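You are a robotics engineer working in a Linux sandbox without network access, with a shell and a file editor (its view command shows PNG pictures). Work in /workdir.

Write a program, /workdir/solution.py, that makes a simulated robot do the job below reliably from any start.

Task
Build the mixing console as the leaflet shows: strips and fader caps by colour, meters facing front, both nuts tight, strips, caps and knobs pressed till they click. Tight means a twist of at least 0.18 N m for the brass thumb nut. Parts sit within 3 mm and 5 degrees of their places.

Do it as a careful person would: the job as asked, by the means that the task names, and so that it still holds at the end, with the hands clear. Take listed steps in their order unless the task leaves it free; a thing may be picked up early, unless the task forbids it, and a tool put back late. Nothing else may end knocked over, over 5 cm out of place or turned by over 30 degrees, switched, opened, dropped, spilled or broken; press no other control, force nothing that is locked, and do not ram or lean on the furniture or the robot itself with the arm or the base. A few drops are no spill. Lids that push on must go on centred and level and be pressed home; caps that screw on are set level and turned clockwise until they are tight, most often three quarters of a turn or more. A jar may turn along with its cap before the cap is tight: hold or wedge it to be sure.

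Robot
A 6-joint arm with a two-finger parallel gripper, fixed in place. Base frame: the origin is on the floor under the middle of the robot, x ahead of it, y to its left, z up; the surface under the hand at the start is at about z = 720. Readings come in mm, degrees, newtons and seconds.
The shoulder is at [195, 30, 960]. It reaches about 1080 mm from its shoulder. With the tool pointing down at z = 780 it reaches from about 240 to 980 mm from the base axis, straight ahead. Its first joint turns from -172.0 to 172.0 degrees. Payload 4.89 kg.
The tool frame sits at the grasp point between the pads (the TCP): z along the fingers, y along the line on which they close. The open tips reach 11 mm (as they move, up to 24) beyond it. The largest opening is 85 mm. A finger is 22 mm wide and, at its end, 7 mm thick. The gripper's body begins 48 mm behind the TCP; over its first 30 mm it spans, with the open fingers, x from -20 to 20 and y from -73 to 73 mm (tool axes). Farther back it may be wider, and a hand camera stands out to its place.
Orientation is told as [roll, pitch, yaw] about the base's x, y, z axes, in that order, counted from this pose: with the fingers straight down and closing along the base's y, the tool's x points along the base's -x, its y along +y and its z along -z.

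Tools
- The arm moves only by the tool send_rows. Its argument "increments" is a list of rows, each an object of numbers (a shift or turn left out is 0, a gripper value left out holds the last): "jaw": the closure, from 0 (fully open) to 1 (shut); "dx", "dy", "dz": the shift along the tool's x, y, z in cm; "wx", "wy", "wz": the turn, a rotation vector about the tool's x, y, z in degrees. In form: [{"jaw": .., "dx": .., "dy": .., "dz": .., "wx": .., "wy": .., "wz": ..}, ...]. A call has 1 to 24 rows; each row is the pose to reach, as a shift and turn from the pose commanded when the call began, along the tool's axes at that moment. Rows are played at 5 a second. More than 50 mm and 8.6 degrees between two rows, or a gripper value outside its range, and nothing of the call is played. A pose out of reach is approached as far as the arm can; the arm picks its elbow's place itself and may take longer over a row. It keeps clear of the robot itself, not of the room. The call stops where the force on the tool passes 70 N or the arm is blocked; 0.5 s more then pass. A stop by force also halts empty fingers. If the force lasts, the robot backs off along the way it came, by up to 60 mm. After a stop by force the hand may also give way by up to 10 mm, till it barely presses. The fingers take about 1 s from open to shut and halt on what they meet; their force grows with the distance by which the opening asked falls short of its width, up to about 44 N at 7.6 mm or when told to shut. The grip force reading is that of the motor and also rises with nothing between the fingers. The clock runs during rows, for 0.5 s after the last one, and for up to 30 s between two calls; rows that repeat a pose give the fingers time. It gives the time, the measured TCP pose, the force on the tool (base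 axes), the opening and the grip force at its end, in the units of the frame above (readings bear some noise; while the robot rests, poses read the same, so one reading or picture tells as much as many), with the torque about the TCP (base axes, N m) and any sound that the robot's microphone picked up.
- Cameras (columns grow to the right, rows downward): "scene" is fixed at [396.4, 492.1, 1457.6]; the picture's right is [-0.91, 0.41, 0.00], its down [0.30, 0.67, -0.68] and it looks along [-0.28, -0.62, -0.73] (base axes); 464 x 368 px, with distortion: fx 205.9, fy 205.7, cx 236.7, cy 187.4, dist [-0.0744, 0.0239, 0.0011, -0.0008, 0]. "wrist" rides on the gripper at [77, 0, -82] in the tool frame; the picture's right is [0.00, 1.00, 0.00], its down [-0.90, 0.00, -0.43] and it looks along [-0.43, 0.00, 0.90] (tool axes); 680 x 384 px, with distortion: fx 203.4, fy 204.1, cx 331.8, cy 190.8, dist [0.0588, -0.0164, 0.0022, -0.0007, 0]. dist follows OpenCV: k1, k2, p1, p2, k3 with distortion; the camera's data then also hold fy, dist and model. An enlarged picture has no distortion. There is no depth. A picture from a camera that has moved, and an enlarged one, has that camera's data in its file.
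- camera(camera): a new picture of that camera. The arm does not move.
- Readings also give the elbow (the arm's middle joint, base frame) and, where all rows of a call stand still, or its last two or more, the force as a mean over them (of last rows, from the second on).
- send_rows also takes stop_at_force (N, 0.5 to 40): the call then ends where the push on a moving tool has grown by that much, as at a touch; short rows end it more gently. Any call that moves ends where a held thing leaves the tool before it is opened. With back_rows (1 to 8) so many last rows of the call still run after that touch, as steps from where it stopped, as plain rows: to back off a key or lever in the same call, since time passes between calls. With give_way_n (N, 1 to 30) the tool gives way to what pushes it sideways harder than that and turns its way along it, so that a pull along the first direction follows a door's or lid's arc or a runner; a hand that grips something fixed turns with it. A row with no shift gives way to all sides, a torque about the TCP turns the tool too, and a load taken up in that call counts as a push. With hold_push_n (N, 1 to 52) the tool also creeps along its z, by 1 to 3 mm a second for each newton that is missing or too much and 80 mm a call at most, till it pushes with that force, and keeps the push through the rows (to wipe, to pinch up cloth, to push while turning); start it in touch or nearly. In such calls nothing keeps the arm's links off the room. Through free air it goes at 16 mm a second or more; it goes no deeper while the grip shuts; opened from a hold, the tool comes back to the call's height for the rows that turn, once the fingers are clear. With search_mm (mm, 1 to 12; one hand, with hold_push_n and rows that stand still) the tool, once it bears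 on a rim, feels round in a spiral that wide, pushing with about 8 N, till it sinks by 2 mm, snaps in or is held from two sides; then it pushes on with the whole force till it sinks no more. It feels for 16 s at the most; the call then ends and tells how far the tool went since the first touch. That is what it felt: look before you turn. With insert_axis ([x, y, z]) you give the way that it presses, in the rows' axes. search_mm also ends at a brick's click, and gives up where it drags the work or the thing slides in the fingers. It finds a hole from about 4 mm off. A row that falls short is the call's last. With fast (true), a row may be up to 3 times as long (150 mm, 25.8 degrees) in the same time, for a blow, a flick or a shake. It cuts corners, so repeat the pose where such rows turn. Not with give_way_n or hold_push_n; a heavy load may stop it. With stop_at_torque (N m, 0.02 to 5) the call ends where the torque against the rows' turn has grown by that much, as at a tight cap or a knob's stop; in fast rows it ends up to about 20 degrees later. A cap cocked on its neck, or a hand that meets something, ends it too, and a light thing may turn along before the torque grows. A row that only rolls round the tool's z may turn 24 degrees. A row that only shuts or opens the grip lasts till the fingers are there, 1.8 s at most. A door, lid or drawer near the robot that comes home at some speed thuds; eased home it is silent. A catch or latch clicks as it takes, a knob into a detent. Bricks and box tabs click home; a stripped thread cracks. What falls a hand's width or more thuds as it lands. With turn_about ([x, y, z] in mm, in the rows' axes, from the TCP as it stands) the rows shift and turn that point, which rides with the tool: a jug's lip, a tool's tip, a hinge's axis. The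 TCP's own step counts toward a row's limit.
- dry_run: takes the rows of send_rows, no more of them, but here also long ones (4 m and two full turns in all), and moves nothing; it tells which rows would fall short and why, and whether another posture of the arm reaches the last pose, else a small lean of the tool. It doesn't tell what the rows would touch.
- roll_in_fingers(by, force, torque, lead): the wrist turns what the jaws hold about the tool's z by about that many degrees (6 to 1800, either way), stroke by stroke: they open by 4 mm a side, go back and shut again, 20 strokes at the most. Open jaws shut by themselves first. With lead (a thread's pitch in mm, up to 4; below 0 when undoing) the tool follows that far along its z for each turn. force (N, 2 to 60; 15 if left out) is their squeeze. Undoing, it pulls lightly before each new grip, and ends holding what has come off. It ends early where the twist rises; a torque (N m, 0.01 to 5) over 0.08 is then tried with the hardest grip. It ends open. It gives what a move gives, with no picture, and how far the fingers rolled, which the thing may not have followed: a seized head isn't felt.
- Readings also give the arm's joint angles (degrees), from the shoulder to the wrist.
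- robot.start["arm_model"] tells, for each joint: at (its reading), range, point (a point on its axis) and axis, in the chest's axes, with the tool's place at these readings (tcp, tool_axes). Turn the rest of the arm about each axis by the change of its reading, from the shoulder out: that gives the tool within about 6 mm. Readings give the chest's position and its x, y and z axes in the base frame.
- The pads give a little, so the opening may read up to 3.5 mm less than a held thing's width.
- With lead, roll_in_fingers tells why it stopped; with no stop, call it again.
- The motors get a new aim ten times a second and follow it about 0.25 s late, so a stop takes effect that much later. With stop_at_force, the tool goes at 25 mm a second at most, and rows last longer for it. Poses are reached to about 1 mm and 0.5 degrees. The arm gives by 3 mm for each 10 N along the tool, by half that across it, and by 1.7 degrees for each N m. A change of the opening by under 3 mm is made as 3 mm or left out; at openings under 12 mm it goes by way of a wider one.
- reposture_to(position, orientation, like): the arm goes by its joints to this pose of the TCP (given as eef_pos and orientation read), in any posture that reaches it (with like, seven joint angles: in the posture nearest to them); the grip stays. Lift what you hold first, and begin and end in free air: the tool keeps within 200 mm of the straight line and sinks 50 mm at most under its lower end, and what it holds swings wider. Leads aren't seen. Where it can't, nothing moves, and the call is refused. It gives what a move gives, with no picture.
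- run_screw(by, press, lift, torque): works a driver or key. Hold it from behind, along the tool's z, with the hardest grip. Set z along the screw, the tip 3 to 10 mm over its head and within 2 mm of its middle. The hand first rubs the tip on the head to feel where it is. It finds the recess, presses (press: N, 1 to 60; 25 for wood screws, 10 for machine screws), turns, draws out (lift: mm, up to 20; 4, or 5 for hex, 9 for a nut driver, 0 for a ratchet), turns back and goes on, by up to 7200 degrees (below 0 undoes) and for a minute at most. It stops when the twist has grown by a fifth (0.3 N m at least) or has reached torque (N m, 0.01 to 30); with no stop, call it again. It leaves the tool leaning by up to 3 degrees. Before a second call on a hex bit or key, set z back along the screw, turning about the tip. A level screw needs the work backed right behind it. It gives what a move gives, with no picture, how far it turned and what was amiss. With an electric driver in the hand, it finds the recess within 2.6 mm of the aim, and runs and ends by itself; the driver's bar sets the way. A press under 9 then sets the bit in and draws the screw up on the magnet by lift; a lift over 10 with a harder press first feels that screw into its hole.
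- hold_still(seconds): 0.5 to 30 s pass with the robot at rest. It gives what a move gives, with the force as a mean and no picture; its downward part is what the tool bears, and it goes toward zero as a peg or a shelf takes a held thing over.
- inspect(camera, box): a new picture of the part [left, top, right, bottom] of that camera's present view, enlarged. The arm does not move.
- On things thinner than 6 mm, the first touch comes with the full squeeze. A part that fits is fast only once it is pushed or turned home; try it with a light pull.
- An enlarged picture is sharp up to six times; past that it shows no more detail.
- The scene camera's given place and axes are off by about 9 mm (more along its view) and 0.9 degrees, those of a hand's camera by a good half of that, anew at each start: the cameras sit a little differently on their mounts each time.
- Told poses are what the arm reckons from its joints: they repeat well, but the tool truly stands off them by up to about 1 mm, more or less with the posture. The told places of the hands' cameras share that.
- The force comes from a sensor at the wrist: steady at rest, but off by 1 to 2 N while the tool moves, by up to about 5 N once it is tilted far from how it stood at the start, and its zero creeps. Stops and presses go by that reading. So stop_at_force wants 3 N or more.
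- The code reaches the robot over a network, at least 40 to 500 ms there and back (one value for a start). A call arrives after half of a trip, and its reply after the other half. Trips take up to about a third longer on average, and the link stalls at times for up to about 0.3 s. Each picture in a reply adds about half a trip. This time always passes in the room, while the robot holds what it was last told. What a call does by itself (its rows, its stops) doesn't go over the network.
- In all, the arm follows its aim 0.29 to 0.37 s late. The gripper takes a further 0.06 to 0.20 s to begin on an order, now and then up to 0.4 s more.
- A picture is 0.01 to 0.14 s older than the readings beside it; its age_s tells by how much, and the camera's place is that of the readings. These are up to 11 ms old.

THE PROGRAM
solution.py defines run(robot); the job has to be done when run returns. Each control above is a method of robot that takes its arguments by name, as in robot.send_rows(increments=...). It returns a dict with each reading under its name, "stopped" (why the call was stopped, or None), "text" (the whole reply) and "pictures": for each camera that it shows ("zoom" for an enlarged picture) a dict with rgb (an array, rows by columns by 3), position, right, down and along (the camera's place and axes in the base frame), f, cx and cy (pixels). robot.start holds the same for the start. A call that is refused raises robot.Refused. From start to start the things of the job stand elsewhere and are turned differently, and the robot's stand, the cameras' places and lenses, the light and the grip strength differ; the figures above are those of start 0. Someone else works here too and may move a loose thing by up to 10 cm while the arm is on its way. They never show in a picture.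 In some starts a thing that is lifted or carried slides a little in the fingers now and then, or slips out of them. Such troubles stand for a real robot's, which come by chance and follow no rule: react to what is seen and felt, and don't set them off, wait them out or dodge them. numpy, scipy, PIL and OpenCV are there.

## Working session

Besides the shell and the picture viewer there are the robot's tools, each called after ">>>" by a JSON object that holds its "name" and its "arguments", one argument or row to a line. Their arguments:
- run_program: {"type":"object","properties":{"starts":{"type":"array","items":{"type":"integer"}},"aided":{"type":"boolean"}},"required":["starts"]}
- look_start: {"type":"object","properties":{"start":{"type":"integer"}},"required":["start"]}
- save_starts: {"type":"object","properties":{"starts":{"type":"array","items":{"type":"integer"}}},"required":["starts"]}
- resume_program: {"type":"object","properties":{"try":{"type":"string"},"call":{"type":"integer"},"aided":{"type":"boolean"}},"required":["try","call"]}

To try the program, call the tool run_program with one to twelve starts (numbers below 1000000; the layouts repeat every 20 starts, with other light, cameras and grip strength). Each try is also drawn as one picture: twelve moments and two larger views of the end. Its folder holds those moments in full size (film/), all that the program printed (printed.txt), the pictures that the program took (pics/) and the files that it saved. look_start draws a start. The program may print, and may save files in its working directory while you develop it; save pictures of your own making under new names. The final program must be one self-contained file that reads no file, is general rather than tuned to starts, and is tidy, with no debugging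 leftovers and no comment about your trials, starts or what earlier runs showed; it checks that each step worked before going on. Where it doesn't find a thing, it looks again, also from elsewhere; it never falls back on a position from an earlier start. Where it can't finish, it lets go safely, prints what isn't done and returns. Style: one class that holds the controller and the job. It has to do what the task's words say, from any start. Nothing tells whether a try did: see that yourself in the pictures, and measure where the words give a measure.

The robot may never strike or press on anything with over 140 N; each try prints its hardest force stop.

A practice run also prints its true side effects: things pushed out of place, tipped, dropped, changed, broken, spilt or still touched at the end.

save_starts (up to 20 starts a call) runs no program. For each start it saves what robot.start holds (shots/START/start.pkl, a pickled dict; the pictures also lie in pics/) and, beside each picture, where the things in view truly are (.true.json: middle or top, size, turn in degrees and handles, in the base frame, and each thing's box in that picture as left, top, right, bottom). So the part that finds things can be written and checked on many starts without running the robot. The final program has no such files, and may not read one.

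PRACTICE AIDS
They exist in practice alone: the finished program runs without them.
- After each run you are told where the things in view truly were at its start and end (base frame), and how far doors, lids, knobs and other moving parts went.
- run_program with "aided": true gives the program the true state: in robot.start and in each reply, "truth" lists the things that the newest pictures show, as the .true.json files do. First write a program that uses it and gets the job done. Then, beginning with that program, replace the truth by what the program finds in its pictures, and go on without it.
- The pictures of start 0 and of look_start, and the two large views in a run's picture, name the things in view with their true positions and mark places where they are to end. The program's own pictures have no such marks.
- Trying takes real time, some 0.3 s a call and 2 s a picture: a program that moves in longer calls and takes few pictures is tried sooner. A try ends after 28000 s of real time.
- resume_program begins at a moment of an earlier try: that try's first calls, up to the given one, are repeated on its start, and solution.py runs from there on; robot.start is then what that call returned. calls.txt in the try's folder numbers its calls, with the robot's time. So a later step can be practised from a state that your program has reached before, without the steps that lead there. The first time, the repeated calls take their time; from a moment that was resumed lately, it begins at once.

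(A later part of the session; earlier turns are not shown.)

```bash
cd /workdir; ls; ls dev; wc -l dev/p1_geo.py dev/p2_job.py; cat dev/mk.sh; cat dev/p1_geo.py
```

```text
__pycache__
dev
pics
runs
shots
solution.py
start0
E0.npy
adj.py
aid.py
ba.py
base.py
c0.npy
data.py
e1.py
e10.py
e2.py
e3.py
e4.py
e5.py
e6.py
e7.py
e8.py
e9.py
ed.py
f1.py
fall.sh
k2.py
k4.py
m1.py
m2.py
m3.py
mk.sh
mkd.py
mkdrop.sh
mont.py
off.py
p1_geo.py
p1_v1.py
p1_v2.py
p2_job.py
p2_v1.py
p2_v2.py
p3_dbg.py
r1.py
rall.sh
rec.sh
seg.sh
show.py
solution_run025.py
t1.py
t2.py
t3.py
t4.py
t5.py
t6.py
x_data.py
x_data2.py
x_drop.py
x_drop2.py
x_dry.py
x_only.py
x_probe.py
  729 dev/p1_geo.py
  895 dev/p2_job.py
 1624 total
#!/bin/bash
cd /workdir; if [ "$1" = final ]; then cat dev/p1_geo.py dev/p2_job.py > solution.py; else cat dev/p1_geo.py dev/p2_job.py dev/p3_dbg.py "$@" > solution.py; fi
python3 -m py_compile solution.py && wc -l solution.py
"""Builds the mixing console: strips, meter bridge, nuts, fader caps and knobs, in the leaflet's order.

Every thing is found by matching a model of its edges to pictures of the hand camera. A part is looked at just
before it is gripped, again in the fingers together with its place, and once more when it has been let go.
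Lengths are in mm, angles in degrees. A thing's axes are x to its back, y to its left and z up, from its foot.
"""
from functools import lru_cache
from itertools import islice, product
from types import SimpleNamespace as Record

import cv2
import numpy as np
from scipy import fft
from scipy.ndimage import maximum_filter1d
from scipy.optimize import least_squares
from scipy.spatial.distance import cdist
from scipy.spatial.transform import Rotation

X, Y, Z = np.eye(3)
DOWN = np.diag([-1.0, 1.0, -1.0, 1.0])      # the tool's axes with the fingers straight down
TABLE = 720.0
BOARD = 28.0                                # thickness of the board that the kit lies on
SLANT = 56.0                                # how far the hand may lean near the table
HUES = {'red': 2, 'yellow': 46, 'green': 130, 'blue': 218}
COLOURS = (*HUES, 'white')

# Places on the console frame.
DECK = 34.0
LABEL_X = -81.6
BAYS = [(-15.0, 92.0 - 46.0 * i, 14.4) for i in range(5)]
BRIDGE_SEAT = (66.6, 0.0, 38.2)
STUDS = [(69.6, 108.0, 43.4), (69.6, -108.0, 43.4)]
THREAD = 7.0                                # length of the thread that a nut runs down, at 1 mm a turn
# Places on a strip.
BLADE = (-30.0, 0.0, 32.6)
SHAFT = (40.0, 0.0, 32.6)


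# ---------------------------------------------------------------- poses

def shift(x=0.0, y=0.0, z=0.0):
    pose = np.eye(4)
    pose[:3, 3] = x, y, z
    return pose


def turn(x=0.0, y=0.0, z=0.0):
    pose = np.eye(4)
    pose[:3, :3] = Rotation.from_rotvec([x, y, z], degrees=True).as_matrix()
    return pose


def step(six):
    """The pose made of a shift and a rotation vector."""
    return shift(*six[:3]) @ turn(*six[3:])


def six_of(pose):
    return np.r_[pose[:3, 3], Rotation.from_matrix(pose[:3, :3]).as_rotvec(degrees=True)]


def inv(pose):
    return np.linalg.inv(pose)


def put(pose, points):
    return np.asarray(points, float) @ pose[:3, :3].T + pose[:3, 3]


def unit(vectors):
    return vectors / np.maximum(np.linalg.norm(vectors, axis=-1, keepdims=True), 1e-9)


def wrap(angle):
    return (angle + 180.0) % 360.0 - 180.0


def heading(pose):
    """The direction of the x axis seen from above."""
    return float(np.degrees(np.arctan2(-pose[0, 1] + pose[1, 0], pose[1, 1] + pose[0, 0])))


def angle_of(cosine):
    return np.degrees(np.arccos(np.clip(cosine, -1, 1)))


def lean(pose):
    """The angle between the z axis and straight up."""
    return float(angle_of(pose[2, 2]))


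def apart(one, other):
    """The distance and the angle between two poses."""
    six = six_of(inv(one) @ other)
    return np.linalg.norm(six[:3]), np.linalg.norm(six[3:])


def at_height(pose, z):
    return shift(z=z - pose[2, 3]) @ pose


def lattice(*ticks):
    return np.stack(np.meshgrid(*ticks, indexing='ij'), -1).reshape(-1, len(ticks))


def turns_of(order, *ticks):
    """The rotation matrices for a lattice of Euler angles."""
    return Rotation.from_euler(order, lattice(*ticks), degrees=True).as_matrix()


# ---------------------------------------------------------------- models
# A model has convex solids, a skin of points on them, edge samples and colour samples. An edge sample is a point,
# its direction, the normals of its two faces, the way to its brighter side (if sure), whether it shows only as an
# outline, and a weight. A colour sample is a point and its face's normal.

def rectangle(x, y, long, wide):
    return np.array([x, y]) + np.array([[1, -1], [1, 1], [-1, 1], [-1, -1]]) * [long / 2, wide / 2]


def circle(x, y, diameter, sides=24):
    angles = np.arange(sides) * 2 * np.pi / sides
    return np.array([x, y]) + np.c_[np.cos(angles), np.sin(angles)] * diameter / 2 * (1 + 3.3 / sides ** 2)


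def edge(a, b, face, other, pitch, weight, bright=(0, 0, 0), outline=False, trim=0.0):
    length = np.linalg.norm(b - a)
    count = max(1, round((length - 2 * trim) / pitch))
    along = (b - a) / length
    places = trim + (np.arange(count) + 0.5) / count * (length - 2 * trim)
    return [np.r_[a + s * along, along, face, other, bright, outline, weight] for s in places]


def sides_of(outline, z):
    corners = np.c_[outline, np.full(len(outline), float(z))]
    for a, b in zip(corners, np.roll(corners, -1, 0)):
        yield a, b, unit(np.cross(b - a, Z))


def model(edges=(), solids=(), paint=(), skin=()):
    return Record(edges=np.reshape(edges, (-1, 17)), solids=list(solids), paint=np.reshape(paint, (-1, 6)),
                  skin=np.reshape(skin, (-1, 3)))


def outside(planes, points):
    """How far points are outside of a convex solid."""
    return (points @ planes[:, :3].T + planes[:, 3]).max(-1)


def prism(outline, low, high, pitch=3.0, weight=0.0, bevel=0.0, painted=False):
    """An upright solid; its edges count only if it has a weight."""
    sides = list(sides_of(outline, low))
    rise, inset, edges, paint = (high - low) * Z, 0.3 * bevel, [], []
    for i, (a, b, out) in enumerate(sides):
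        before = sides[i - 1][2]
        for lift, face in ((0, -Z), (rise, Z)):
            move = lift - inset * (out + face)
            edges += edge(a + move, b + move, out, face, pitch, weight, trim=bevel)
        foot = a - inset * (out + before)
        edges += edge(foot, foot + rise, out, before, pitch, weight, outline=len(sides) > 4, trim=bevel)
        paint += [np.r_[a + s * (b - a) + rise / 2, out] for s in (0.25, 0.5, 0.75)]
    planes = np.array([np.r_[out, -out @ a] for a, _, out in sides] + [np.r_[Z, -high], np.r_[-Z, low]])
    corners = np.array([a + lift for a, _, _ in sides for lift in (0, rise)])
    grid = lattice(*(np.linspace(a, b, int((b - a) / pitch) + 2) for a, b in zip(corners.min(0), corners.max(0))))
    rims = np.array([row[:3] for row in edges])
    skin = np.vstack([corners, grid[np.abs(outside(planes, grid)) < 0.1], rims[:len(rims) * (len(sides) > 4)]])
    solid = Record(planes=planes + [0, 0, 0, inset + 0.45], corners=corners)
    return model(edges if weight else (), [solid], paint if painted else (), skin)


def decal(outline, z, pitch=3.0, weight=1.0, bright=0, trim=0.0):
    """A mark on a level face: bright is 1 if it is lighter than its ground, -1 if darker and 0 if unsure."""
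    return model([row for a, b, out in sides_of(outline, z) if np.linalg.norm(b - a) > 2 * trim
                  for row in edge(a, b, Z, Z, pitch, weight, -bright * out, trim=trim)])


def spots(xs, ys, z, face=Z):
    return model(paint=[np.r_[x, y, z, face] for x in xs for y in ys])


def solids_at(pose, shape):
    back = inv(pose)
    return [Record(planes=solid.planes @ back, corners=put(pose, solid.corners)) for solid in shape.solids]


def placed(pose, shape):
    edges, paint = shape.edges.copy(), shape.paint.copy()
    for rows, end in ((edges, 15), (paint, 6)):
        rows[:, :3] = put(pose, rows[:, :3])
        for k in range(3, end, 3):
            rows[:, k:k + 3] = rows[:, k:k + 3] @ pose[:3, :3].T
    return model(edges, solids_at(pose, shape), paint, put(pose, shape.skin))


def joined(*shapes):
    return model(np.vstack([s.edges for s in shapes]), [solid for s in shapes for solid in s.solids],
                 np.vstack([s.paint for s in shapes]), np.vstack([s.skin for s in shapes]))


def corners_of(shape, pose=np.eye(4)):
    return put(pose, np.vstack([solid.corners for solid in shape.solids]))


def middle_of(shape):
    """The middle of a model, and how far the model reaches from it."""
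    corners = corners_of(shape)
    middle = (corners.min(0) + corners.max(0)) / 2
    return middle, np.linalg.norm(corners - middle, axis=1).max()


def frame_model():
    parts = [prism(rectangle(-80.3, 0, 19.4, 244), 0, DECK), prism(rectangle(65.3, 0, 49.4, 244), 0, DECK),
             prism(rectangle(75.8, 0, 28.4, 244), DECK, 38, 8, 0.15), prism(rectangle(0, 0, 180, 244), 0, 14)]
    for side in (1, -1):
        parts += [prism(rectangle(0, 128 * side, 184.2, 12.4), 0, 40.2, 8, 0.2, bevel=3),
                  prism(rectangle(-15, 114.3 * side, 111.3, 15.4), 0, DECK)]
    for x, y, _ in BAYS:
        parts += [decal(rectangle(LABEL_X, y, 12.4, 30.4), DECK + 0.4, 2.5, 1.0, bright=1, trim=2.5),
                  decal(rectangle(-5, y, 50.2, 8.2), 14.7, 5, 0.7, bright=1, trim=1),
                  decal(rectangle(x, y, 111.3, 29.1), DECK, 8, 0.4, trim=3)]
    return joined(*parts, *(prism(rectangle(x, y - 23, 111.3, 16.9), 0, DECK) for x, y, _ in BAYS[:4]),
                  *(prism(circle(x, y, 5.6, 8), 38, 59) for x, y, _ in STUDS))


def strip_model(shaft):
    parts = [prism(rectangle(0, 0, 115.8, 32), 20.5, 31, 5, 0.5, bevel=0.8, painted=True),
             prism(rectangle(0, 0, 109, 27.2), 0, 21, 8, 0.1), prism(rectangle(65, 0, 14, 19.8), 20.5, 24, 4, 0.4),
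             prism(rectangle(BLADE[0], 0, 2.5, 5.8), 31, 42), decal(rectangle(-20, 0, 66, 26), 31.2, 4, 1.0, trim=3),
             spots((15, 31, 54), (-12, 12), 31), spots((-55.5,), (-8, 0, 8), 31), spots((54,), (-4, 4), 31),
             spots((-40, -20, 0), (-14.3, 14.3), 31)]
    parts += [decal(rectangle(7 - 9 * k, y, 1.25, 5.45), 31.2, 2.5, 0.7, bright=1) for k in range(7) for y in (-8, 8)]
    return joined(*parts, *[prism(circle(SHAFT[0], 0, 6, 8), 31, 44)] * shaft)


def dial_model():
    """The two meter dials on the housing's front."""
    flat = joined(*(joined(decal(rectangle(23.5, y, 24.6, 57), 0, 5, 0.6, bright=1, trim=3),
                           spots((14, 33), (y - 24, y + 24), 0)) for y in (-30.8, 30.8)))
    return placed(shift(-14.2) @ turn(y=-90), flat)


def bridge_model():
    holes = [decal(circle(3, y, 8, 12), 5.2, 3, 1.0) for _, y, _ in STUDS]
    return joined(prism(rectangle(0, 0, 38, 242.3), 0, 5.2, 6, 1.0), *holes, dial_model(),
                  prism(rectangle(1, 0, 30, 132), 5, 41.3, 6, 0.6, bevel=1.5))


def nut_model():
    return joined(prism(circle(0, 0, 28.2), 5, 14, 3, 0.6, painted=True), prism(circle(0, 0, 15), 0, 5, 3, 0.1),
                  decal(circle(0, 0, 6.3, 16), 14, 3, 1.0), spots((-7, 7), (-7, 7), 14),
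                  spots((-8, 8), (-8, 8), 5, -Z))


def cap_model():
    return joined(prism(rectangle(0, 0, 22.3, 14.3), 0, 13, 2, 0.6, bevel=1.2, painted=True),
                  decal(rectangle(0, 0, 1.6, 13.4), 13.3, 1.5, 1.0, trim=1), spots((-8, -4, 4, 8), (-4, 0, 4), 13))


def knob_model():
    """The top is a mirror; from the side only its bright rim shows."""
    rim = [row for a, b, out in sides_of(circle(0, 0, 14.2), 14) for row in edge(a, b, out, out, 3, 0.01, Z)]
    return joined(prism(circle(0, 0, 16.3), 0, 13, 2, 0.2, painted=True), prism(circle(0, 0, 14), 13, 14.8),
                  decal(circle(0, 0, 13.6), 14.9, 3, 0.5, bright=1), model(rim))


def tip_depth(gap):
    """How far the fingertips reach beyond the TCP."""
    return 24.0 - 57.0 * (1 - np.sqrt(1 - ((gap / 2 - 5) / 57) ** 2))


@lru_cache
def hand_model(gap):
    """Pads, their backs, the links above them, the gripper's body and the camera, in the tool's axes."""
    tip, parts = tip_depth(gap), []
    for side in (1, -1):
        parts += [prism(rectangle(0, side * (gap / 2 + 3.5), 22, 7), tip - 38, tip, 3.7),
                  prism(rectangle(0, side * (gap / 2 + 11), 18, 8), tip - 38, tip - 6, 4.6),
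                  prism(rectangle(0, side * (gap / 2 + 15), 28, 24), -48, tip - 32, 7.1)]
    flank = np.array([(48, 42 + 0.37 * gap), (70, 62 + 0.13 * gap), (95, 62 + 0.1 * gap), (140, 40)])
    body = placed(turn(y=90), prism(np.vstack([flank * [1, -1], flank[::-1]]), -20, 20, 10))
    camera = model(skin=prism(rectangle(62, 0, 54, 70), -125, -79, 12).skin)
    return joined(*parts, body, camera, prism(circle(0, 0, 84, 12), -200, -95, 20))


def bench_model():
    """The board and the table, about the frame."""
    return joined(prism(rectangle(30, 0, 270, 850), -BOARD, 0, 200),
                  prism(rectangle(0, 0, 760, 1400), -BOARD - 20, -BOARD, 200))


def keep_out_model():
    """What the arm stays out of, about the frame: the leaflet behind the board and the things beside it."""
    return joined(prism(rectangle(330, 0, 200, 1400), -BOARD, 40, 200),
                  *(prism(rectangle(180 + 20 * k, 0, 20, 430), -BOARD, 25 * k, 200) for k in range(11)),
                  *(prism(rectangle(200, side * 585, 460, 230), -BOARD, 190, 200) for side in (1, -1)))


# ---------------------------------------------------------------- clearance

def terrain(solids, margin):
    """A map of the solids' heights, two cells to the mm, with each solid taken to be wider by the margin."""
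    corners = np.vstack([solid.corners[:, :2] for solid in solids])
    origin = corners.min(0) - 2 * margin - 2
    heights = np.full(np.int32(2 * (corners.max(0) + 2 * margin + 2 - origin))[::-1], TABLE, np.float32)
    for solid in sorted(solids, key=lambda solid: solid.corners[:, 2].max()):
        outline = cv2.convexHull(np.int32(32 * (solid.corners[:, :2] - origin)))
        top = float(solid.corners[:, 2].max())
        cv2.fillConvexPoly(heights, outline, top, shift=4)
        cv2.polylines(heights, [outline], True, top, round(4 * margin), shift=4)
    return Record(heights=heights, origin=origin, margin=margin)


def heights_at(ground, points):
    cells = np.int32(np.clip(2 * (points[:, :2] - ground.origin) + 0.5, 0, np.array(ground.heights.shape[::-1]) - 1))
    return ground.heights[cells[:, 1], cells[:, 0]]


def headroom(ground, points):
    """The least height of the points over a terrain."""
    return float((points[:, 2] - heights_at(ground, points)).min())


def room_for(points, grounds):
    """The widest margin that the points keep from the terrain."""
    return max((ground.margin for ground in grounds if headroom(ground, points) > ground.margin / 2), default=0.0)


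def sunk(points, solids):
    """How deep the deepest of the points lies in one of the solids."""
    return max((-outside(solid.planes, points).min() for solid in solids), default=-np.inf)


def core_of(shape):
    """Points inside a model."""
< truncated lines 405-533 >
...e] * across[:, None]
    change = sum(sample(image, line + side * along[:, None] + blur * across[:, None])
                 - sample(image, line + side * along[:, None] - blur * across[:, None])
                 for side in (-1.2 * blur, 0, 1.2 * blur)) / 3
    strength = np.linalg.norm(change, axis=2)
    wrong_way = np.sign(bright)[:, None] * (change.max(2) + change.min(2)) < 0
    peaks = np.zeros(strength.shape, bool)
    peaks[:, 1:-1] = (strength[:, 1:-1] >= strength[:, :-2]) & (strength[:, 1:-1] > strength[:, 2:])
    worth = np.where(peaks & ~wrong_way, strength / (strength + 1.5), 0) * np.exp(-(offsets / span) ** 2)
    best, rows = np.clip(worth.argmax(1), 1, 19), np.arange(len(edges))
    before, here, after = (strength[rows, best + k] for k in (-1, 0, 1))
    fine = np.clip((after - before) / np.maximum(4 * here - 2 * before - 2 * after, 1e-6), -0.5, 0.5)
    offset = offsets[best] + fine * span / 10
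    sure = np.where(worth[rows, best] > 0, np.clip((here - 0.25) / 0.6, 0, 1), 0)
    return Record(view=view, points=edges[:, :3], across=across, grain=grain, sure=sure, weight=edges[:, 16],
                  target=pixels + offset[:, None] * across, miss=offset * grain)


def misses(found, pose, camera=None):
    pixels = project(found.view, put(pose, found.points), camera)[0]
    return ((pixels - found.target) * found.across).sum(1) * found.grain


def agreement(found):
    """The share of a model's edges that the picture bears out."""
    slack = np.maximum(0.4, 0.7 * found.grain)
    return float((found.weight * found.sure * np.exp(-(found.miss / slack) ** 4)).sum() / found.weight.sum())


def softened(errors, founds, scale):
    """Residuals in which far misses count little, and all samples of a view as some twenty free ones."""
    weight = np.concatenate([f.weight * f.sure for f in founds])
    weight = weight * 20 * len(founds) / max(weight.sum(), 1e-6)
    return np.sign(errors) * np.sqrt(weight * np.log1p((errors / scale) ** 2)) * scale / 0.15


def fit(views, shape, pose, freedom, screens=(), reaches=(2.5, 1.5, 1.0, 0.7), pivot=None):
    """Draws a model onto the edges of the views. freedom tells how far it may shift and turn about the pivot."""
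    pivot = shift(*pose[:3, 3]) if pivot is None else pivot
    freedom, local = np.array(freedom, float), inv(pivot) @ pose
    free = np.flatnonzero(freedom)

    def pose_at(values):
        six = np.zeros(6)
        six[free] = values * freedom[free]
        return pivot @ step(six) @ local

    def residuals(values):
        trial = pose_at(values)
        return np.r_[softened(np.concatenate([misses(found, trial) for found in founds]), founds, reach / 4), values]

    best = np.zeros(len(free))
    for reach in (*reaches, None):
        pose = pose_at(best)
        seen = [(view, showing(view, shape, pose, screens)) for view in views]
        founds = [match(view, edges, pose, reach or 0.8) for view, edges in seen if len(edges) >= 8]
        if not founds:
            return pose, 0.0
        if reach is None:
            return pose, float(np.mean([agreement(found) for found in founds]))
        best = least_squares(residuals, best, max_nfev=6).x


def edge_field(view, centre, half, height, grain):
    """The picture's edges on a level plane, as complex numbers that hold twice their direction."""
    ticks = np.arange(-half, half, grain)
    points = np.stack(np.broadcast_arrays(centre[0] + ticks[:, None], centre[1] + ticks[None], height), -1)
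    pixels, fineness = project(view, points)
    flat = sample(blurred(view, 0.5 * grain / np.median(fineness))[0], pixels)
    field = ((cv2.Sobel(flat, cv2.CV_32F, 0, 1) + 1j * cv2.Sobel(flat, cv2.CV_32F, 1, 0)) ** 2).sum(2) / 64
    size = np.sqrt(np.abs(field))
    field *= in_picture(view, pixels) / (size + 1e-3) / (size + 0.3)
    return cv2.GaussianBlur(field.real, (0, 0), 0.8) + 1j * cv2.GaussianBlur(field.imag, (0, 0), 0.8)


def likely_poses(view, shape, floor, centre, half, period, count):
    """Level poses on a floor where the picture holds the outlines that the model shows from above."""
    edges = shape.edges[facing(3000 * Z, shape)]
    edges = edges[np.abs(edges[:, 5]) < 0.3]
    radius = np.linalg.norm(edges[:, :2], axis=1).max()
    grain = max(1.0, radius / 60)
    level = np.round(edges[:, 2] / 7)
    layers = [edges[level == k] for k in np.unique(level) if edges[level == k, 16].sum() > 0.15 * edges[:, 16].sum()]
    size = fft.next_fast_len(int(2 * (half + radius) / grain))
    half = (size - 0.5) * grain / 2
    spectra = [fft.fft2(edge_field(view, centre, half, floor + layer[:, 2].mean(), grain).astype(np.complex64))
               for layer in layers]
    best, best_yaw = np.full((size, size), -1.0), np.zeros((size, size))
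    for yaw in np.arange(0, max(period, 1), np.degrees(2.2 * grain / radius)):
        spin, total = np.exp(1j * np.radians(yaw)), 0
        for layer, spectrum in zip(layers, spectra):
            places = (layer[:, 0] + 1j * layer[:, 1]) * spin / grain
            stencil = np.zeros((size, size), np.complex64)
            np.add.at(stencil, (np.round(places.real).astype(int), np.round(places.imag).astype(int)),
                      -layer[:, 16] * ((layer[:, 3] + 1j * layer[:, 4]) * spin) ** 2)
            total = total + spectrum * np.conj(fft.fft2(stencil))
        score = fft.ifft2(total).real / sum(layer[:, 16].sum() for layer in layers)
        best_yaw[score > best] = yaw
        best = np.maximum(best, score)
    poses = []
    while len(poses) < count and best.max() > 0.22:
        i, j = np.unravel_index(best.argmax(), best.shape)
        poses.append(shift(centre[0] - half + i * grain, centre[1] - half + j * grain, floor) @ turn(z=best_yaw[i, j]))
        cv2.circle(best, (int(j), int(i)), int(7 / grain), -1, -1)
    return poses


def directions(spacing):
    """Unit vectors about that many degrees apart, all round."""
    rings = np.radians(np.linspace(0, 180, round(180 / spacing) + 1))
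    return np.array([(np.sin(ring) * np.cos(angle), np.sin(ring) * np.sin(angle), np.cos(ring)) for ring in rings
                     for angle in np.linspace(0, 2 * np.pi, int(360 / spacing * np.sin(ring)) + 1, endpoint=False)])


def scored_poses(views, shape, turns, places, screens):
    """Tries turns of a model at places of its middle. Gives score, turn and place of the best three for each turn."""
    middle, radius = middle_of(shape)
    grain, centre = max(1.25, radius / 30), (places.min(0) + places.max(0)) / 2

    def cells_of(points, eye):
        rays = points - eye
        return (eye[:2] - centre[:2] + rays[..., :2] * (centre[2] - eye[2]) / rays[..., 2:]) / grain

    def layer_of(view):
        eye = view.pose[:3, 3]
        cells = cells_of(places, eye)
        size = 2 * fft.next_fast_len(int(np.abs(cells).max() + radius / grain))
        field = edge_field(view, centre - grain / 4, (size - 0.5) * grain / 2, centre[2], grain)
        free = in_picture(view, project(view, places)[0]) & ~hidden(eye, places + radius / 4 * Z, screens)
        return Record(eye=eye, spectrum=fft.fft2(field.astype(np.complex64)), free=free,
                      cells=np.int32(cells + size / 2 + 0.5) @ [size, 1])

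    def scores(batch, layer):
        weight = shape.aspects[((layer.eye - centre) @ batch @ shape.sights.T).argmax(1)]
        which, rows = np.nonzero(weight)
        points, along = (np.einsum('nij,nj->ni', batch[which], vectors[rows])
                         for vectors in (shape.edges[:, :3] - middle, shape.edges[:, 3:6]))
        spot = cells_of(centre + points, layer.eye)
        across = unit(cells_of(centre + points + along, layer.eye) - spot) @ [1j, -1]
        stencils = np.zeros((len(batch), *layer.spectrum.shape), np.complex64)
        cells = np.round(spot).astype(int).T % len(layer.spectrum)
        np.add.at(stencils, (which, *cells), np.complex64(weight[which, rows] * across ** 2))
        maps = fft.ifft2(layer.spectrum * np.conj(fft.fft2(stencils))).real
        return maps.reshape(len(batch), -1)[:, layer.cells] * layer.free

    layers, found = [layer_of(view) for view in views], []
    shares = np.float32(np.maximum(sum(layer.free for layer in layers), 2) ** -0.7)
    for batch in np.array_split(turns, len(turns) // 16 + 1):
        total = shares * sum(scores(batch, layer) for layer in layers)
        for _ in range(3):
            best = places[total.argmax(1)]
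            found += zip(total.max(1), batch, best)
            total[cdist(best, places) < radius / 2] = 0
    return found


def tumbled_poses(views, shape, turns, places, screens):
    """Yields unlike poses of a model that are clear of the screens, the best borne out first."""
    middle, radius = middle_of(shape)
    slabs = (places[:, 2] - places[:, 2].min()) * radius // 2000
    found = [item for slab in np.unique(slabs)
             for item in scored_poses(views, shape, turns, places[slabs == slab], screens)]
    core, given = core_of(shape), []
    for _, rotation, place in sorted(found, key=lambda item: -item[0])[:1000]:
        pose = shift(*place - rotation @ middle)
        pose[:3, :3] = rotation
        if all(np.linalg.norm(place - at) > max(12, radius / 5) or (rotation * turned).sum() < 2.8
               for at, turned in given):
            given.append((place, rotation))
            if sunk(put(pose, core), screens) < max(3, radius / 15):
                yield pose


def all_round(shape):
    """A model for any side: all its edges count, and it knows which of them show from where."""
    shape = joined(shape)
    shape.edges[:, 16] = np.maximum(shape.edges[:, 16], 0.5)
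    shape.sights = directions(12)
    shape.aspects = np.zeros((len(shape.sights), len(shape.edges)), np.float32)
    for row, sight in zip(shape.aspects, shape.sights):
        shown = facing(middle_of(shape)[0] + 300 * sight, shape)
        row[shown] = shape.edges[shown, 16] / np.sqrt(shape.edges[shown, 16].sum())
    return shape


def resting_places(shape, point, half, solids):
    """The points within half of a point at which a model's middle may be, if it lies on or leans on the solids."""
    radius, thick = middle_of(shape)[1], np.ptp(corners_of(shape), axis=0).min() / 2
    pitch = max(2, radius / 22)
    places = lattice(*(np.arange(at - half, at + half, pitch) for at in point[:2]),
                     np.arange(TABLE, TABLE + BOARD + 110, 1.5 * pitch))
    low, high = (places[:, 2] - heights_at(terrain(solids, margin), places) - thick for margin in (0.5, 0.7 * radius))
    return places[(low > -3) & (high < 8 + 0.1 * radius)]


def lying(views, part, point, half, solids, white):
    """How a part may lie within half of a point, in whatever way: finds with their worth, the best first."""
    shape = all_round(part.shape)
    middle, radius = middle_of(shape)
    solids = [solid for solid in solids if np.all(np.abs(solid.corners.mean(0) - point)[:2]
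                                                  < np.ptp(solid.corners, axis=0)[:2] / 2 + half + radius + 50)]
    places = resting_places(shape, point, half, solids)
    whole = shape.edges[:, 16] @ (1 - 0.75 * shape.edges[:, 15])
    axis = np.eye(3)[np.ptp(corners_of(shape), axis=0).argmax()]
    changes = [turn(*180 * way) for way in np.eye(3)] + [turn(*angle * axis) for angle in (90, -90, 15, -15)]
    changes += [shift(*share * radius * axis) for share in (-0.3, -0.2, -0.1, 0.1, 0.2, 0.3) if radius > 30]

    def judged(guess):
        pose, quality = fit(views, shape, guess, (6, 6, 6, 12, 12, 12), solids, pivot=shift(*put(guess, middle)),
                            reaches=np.geomspace(max(3, radius / 10), 0.8, 5 + (radius > 30)))
        founds = [match(view, edges, pose, 0.8) for view in views if len(edges := showing(view, shape, pose, solids))]
        worth = sum((agreement(found) - 0.4) * found.weight.sum() for found in founds) / whole
        colour = colour_of(np.vstack([paint_of(view, shape, pose, solids) for view in views]), white)
        worth -= (sunk(put(pose, core_of(shape)), solids) > 2.5) + 2 * (part.colour not in (None, colour))
        return Record(pose=pose, quality=quality, worth=worth)

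    def best_of(guesses):
        return max(map(judged, guesses), key=lambda found: found.worth, default=Record(worth=-np.inf))

    def bettered(found):
        other = best_of(found.pose @ shift(*middle) @ change @ shift(*-middle) for change in changes)
        return bettered(other) if other.worth > found.worth + 0.02 else found

    finds, tried = [], []
    if part.last is not None and np.abs(put(part.last, middle) - point)[:2].max() < half:
        finds.append(judged(part.last))
    for pose in tumbled_poses(views, shape, part.kind.turns, places, solids):
        spot = put(pose, middle)
        if all(np.linalg.norm(spot - other) > 8 + radius / 3 for other in tried):
            tried.append(spot)
            near = places[np.linalg.norm(places - spot, axis=1) < 8 + radius / 2.5]
            others = tumbled_poses(views, shape, part.kind.turns, near, solids)
            finds.append(best_of([pose, *islice(others, 10 if radius > 30 else max(20 - 2 * len(finds), 6))]))
            if finds[-1].worth > 0.5 or len(finds) == (8 if radius > 30 else 20):
                break
    finds.sort(key=lambda found: -found.worth)
    return sorted(map(bettered, finds[:2]), key=lambda found: -found.worth)


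def pointer_of(view, pose):
    """The heading of the dark line on a knob's top."""
    angles = np.radians(np.arange(0, 360, 3))
    rays = np.c_[np.cos(angles), np.sin(angles), 0 * angles]
    points = pose[:3, 3] + 14.9 * Z + np.linspace(2.0, 5.2, 6)[:, None, None] * rays
    shade = sample(view.tone, project(view, points)[0]).sum((0, 2))
    contrast = np.roll(shade, 12) + np.roll(shade, -12) - np.roll(shade, 1) - np.roll(shade, -1)
    rough = shift(*pose[:3, 3]) @ turn(z=np.degrees(angles[contrast.argmax()]))
    line = decal(rectangle(3.2, 0, 6.4, 1.3), 14.9, 0.5, bright=-1, trim=0.8)
    return heading(fit([view], line, rough, (0, 0.5, 0, 0, 0, 10), reaches=(1.0, 0.7))[0])


def calibrate(views, shape, poses):
    """The camera's error on its mount and the pose of a level model, from its poses in views from several sides."""
    values, spread = np.zeros(10), np.array([6, 6, 6, 0.7, 0.7, 0.7, 50, 50, 50, 20])
    anchors = [match(view, showing(view, shape, pose), pose, 0.8) for view, pose in zip(views, poses)]
    start = shift(*poses[0][:3, 3]) @ turn(z=heading(poses[0]))

    def errors_at(values):
        pose = start @ shift(*values[6:9]) @ turn(z=values[9])
        return pose, [misses(found, pose, found.view.told @ step(values[:6])) for found in anchors]

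    def residuals(values):
        return np.r_[softened(np.concatenate(errors_at(values)[1]), anchors, scale), values / spread]

    for scale in (5.0, 1.0, 0.3):
        values = least_squares(residuals, values).x
    pose, errors = errors_at(values)
    return step(values[:6]), pose, max(np.median(np.abs(error)) for error in errors)
```

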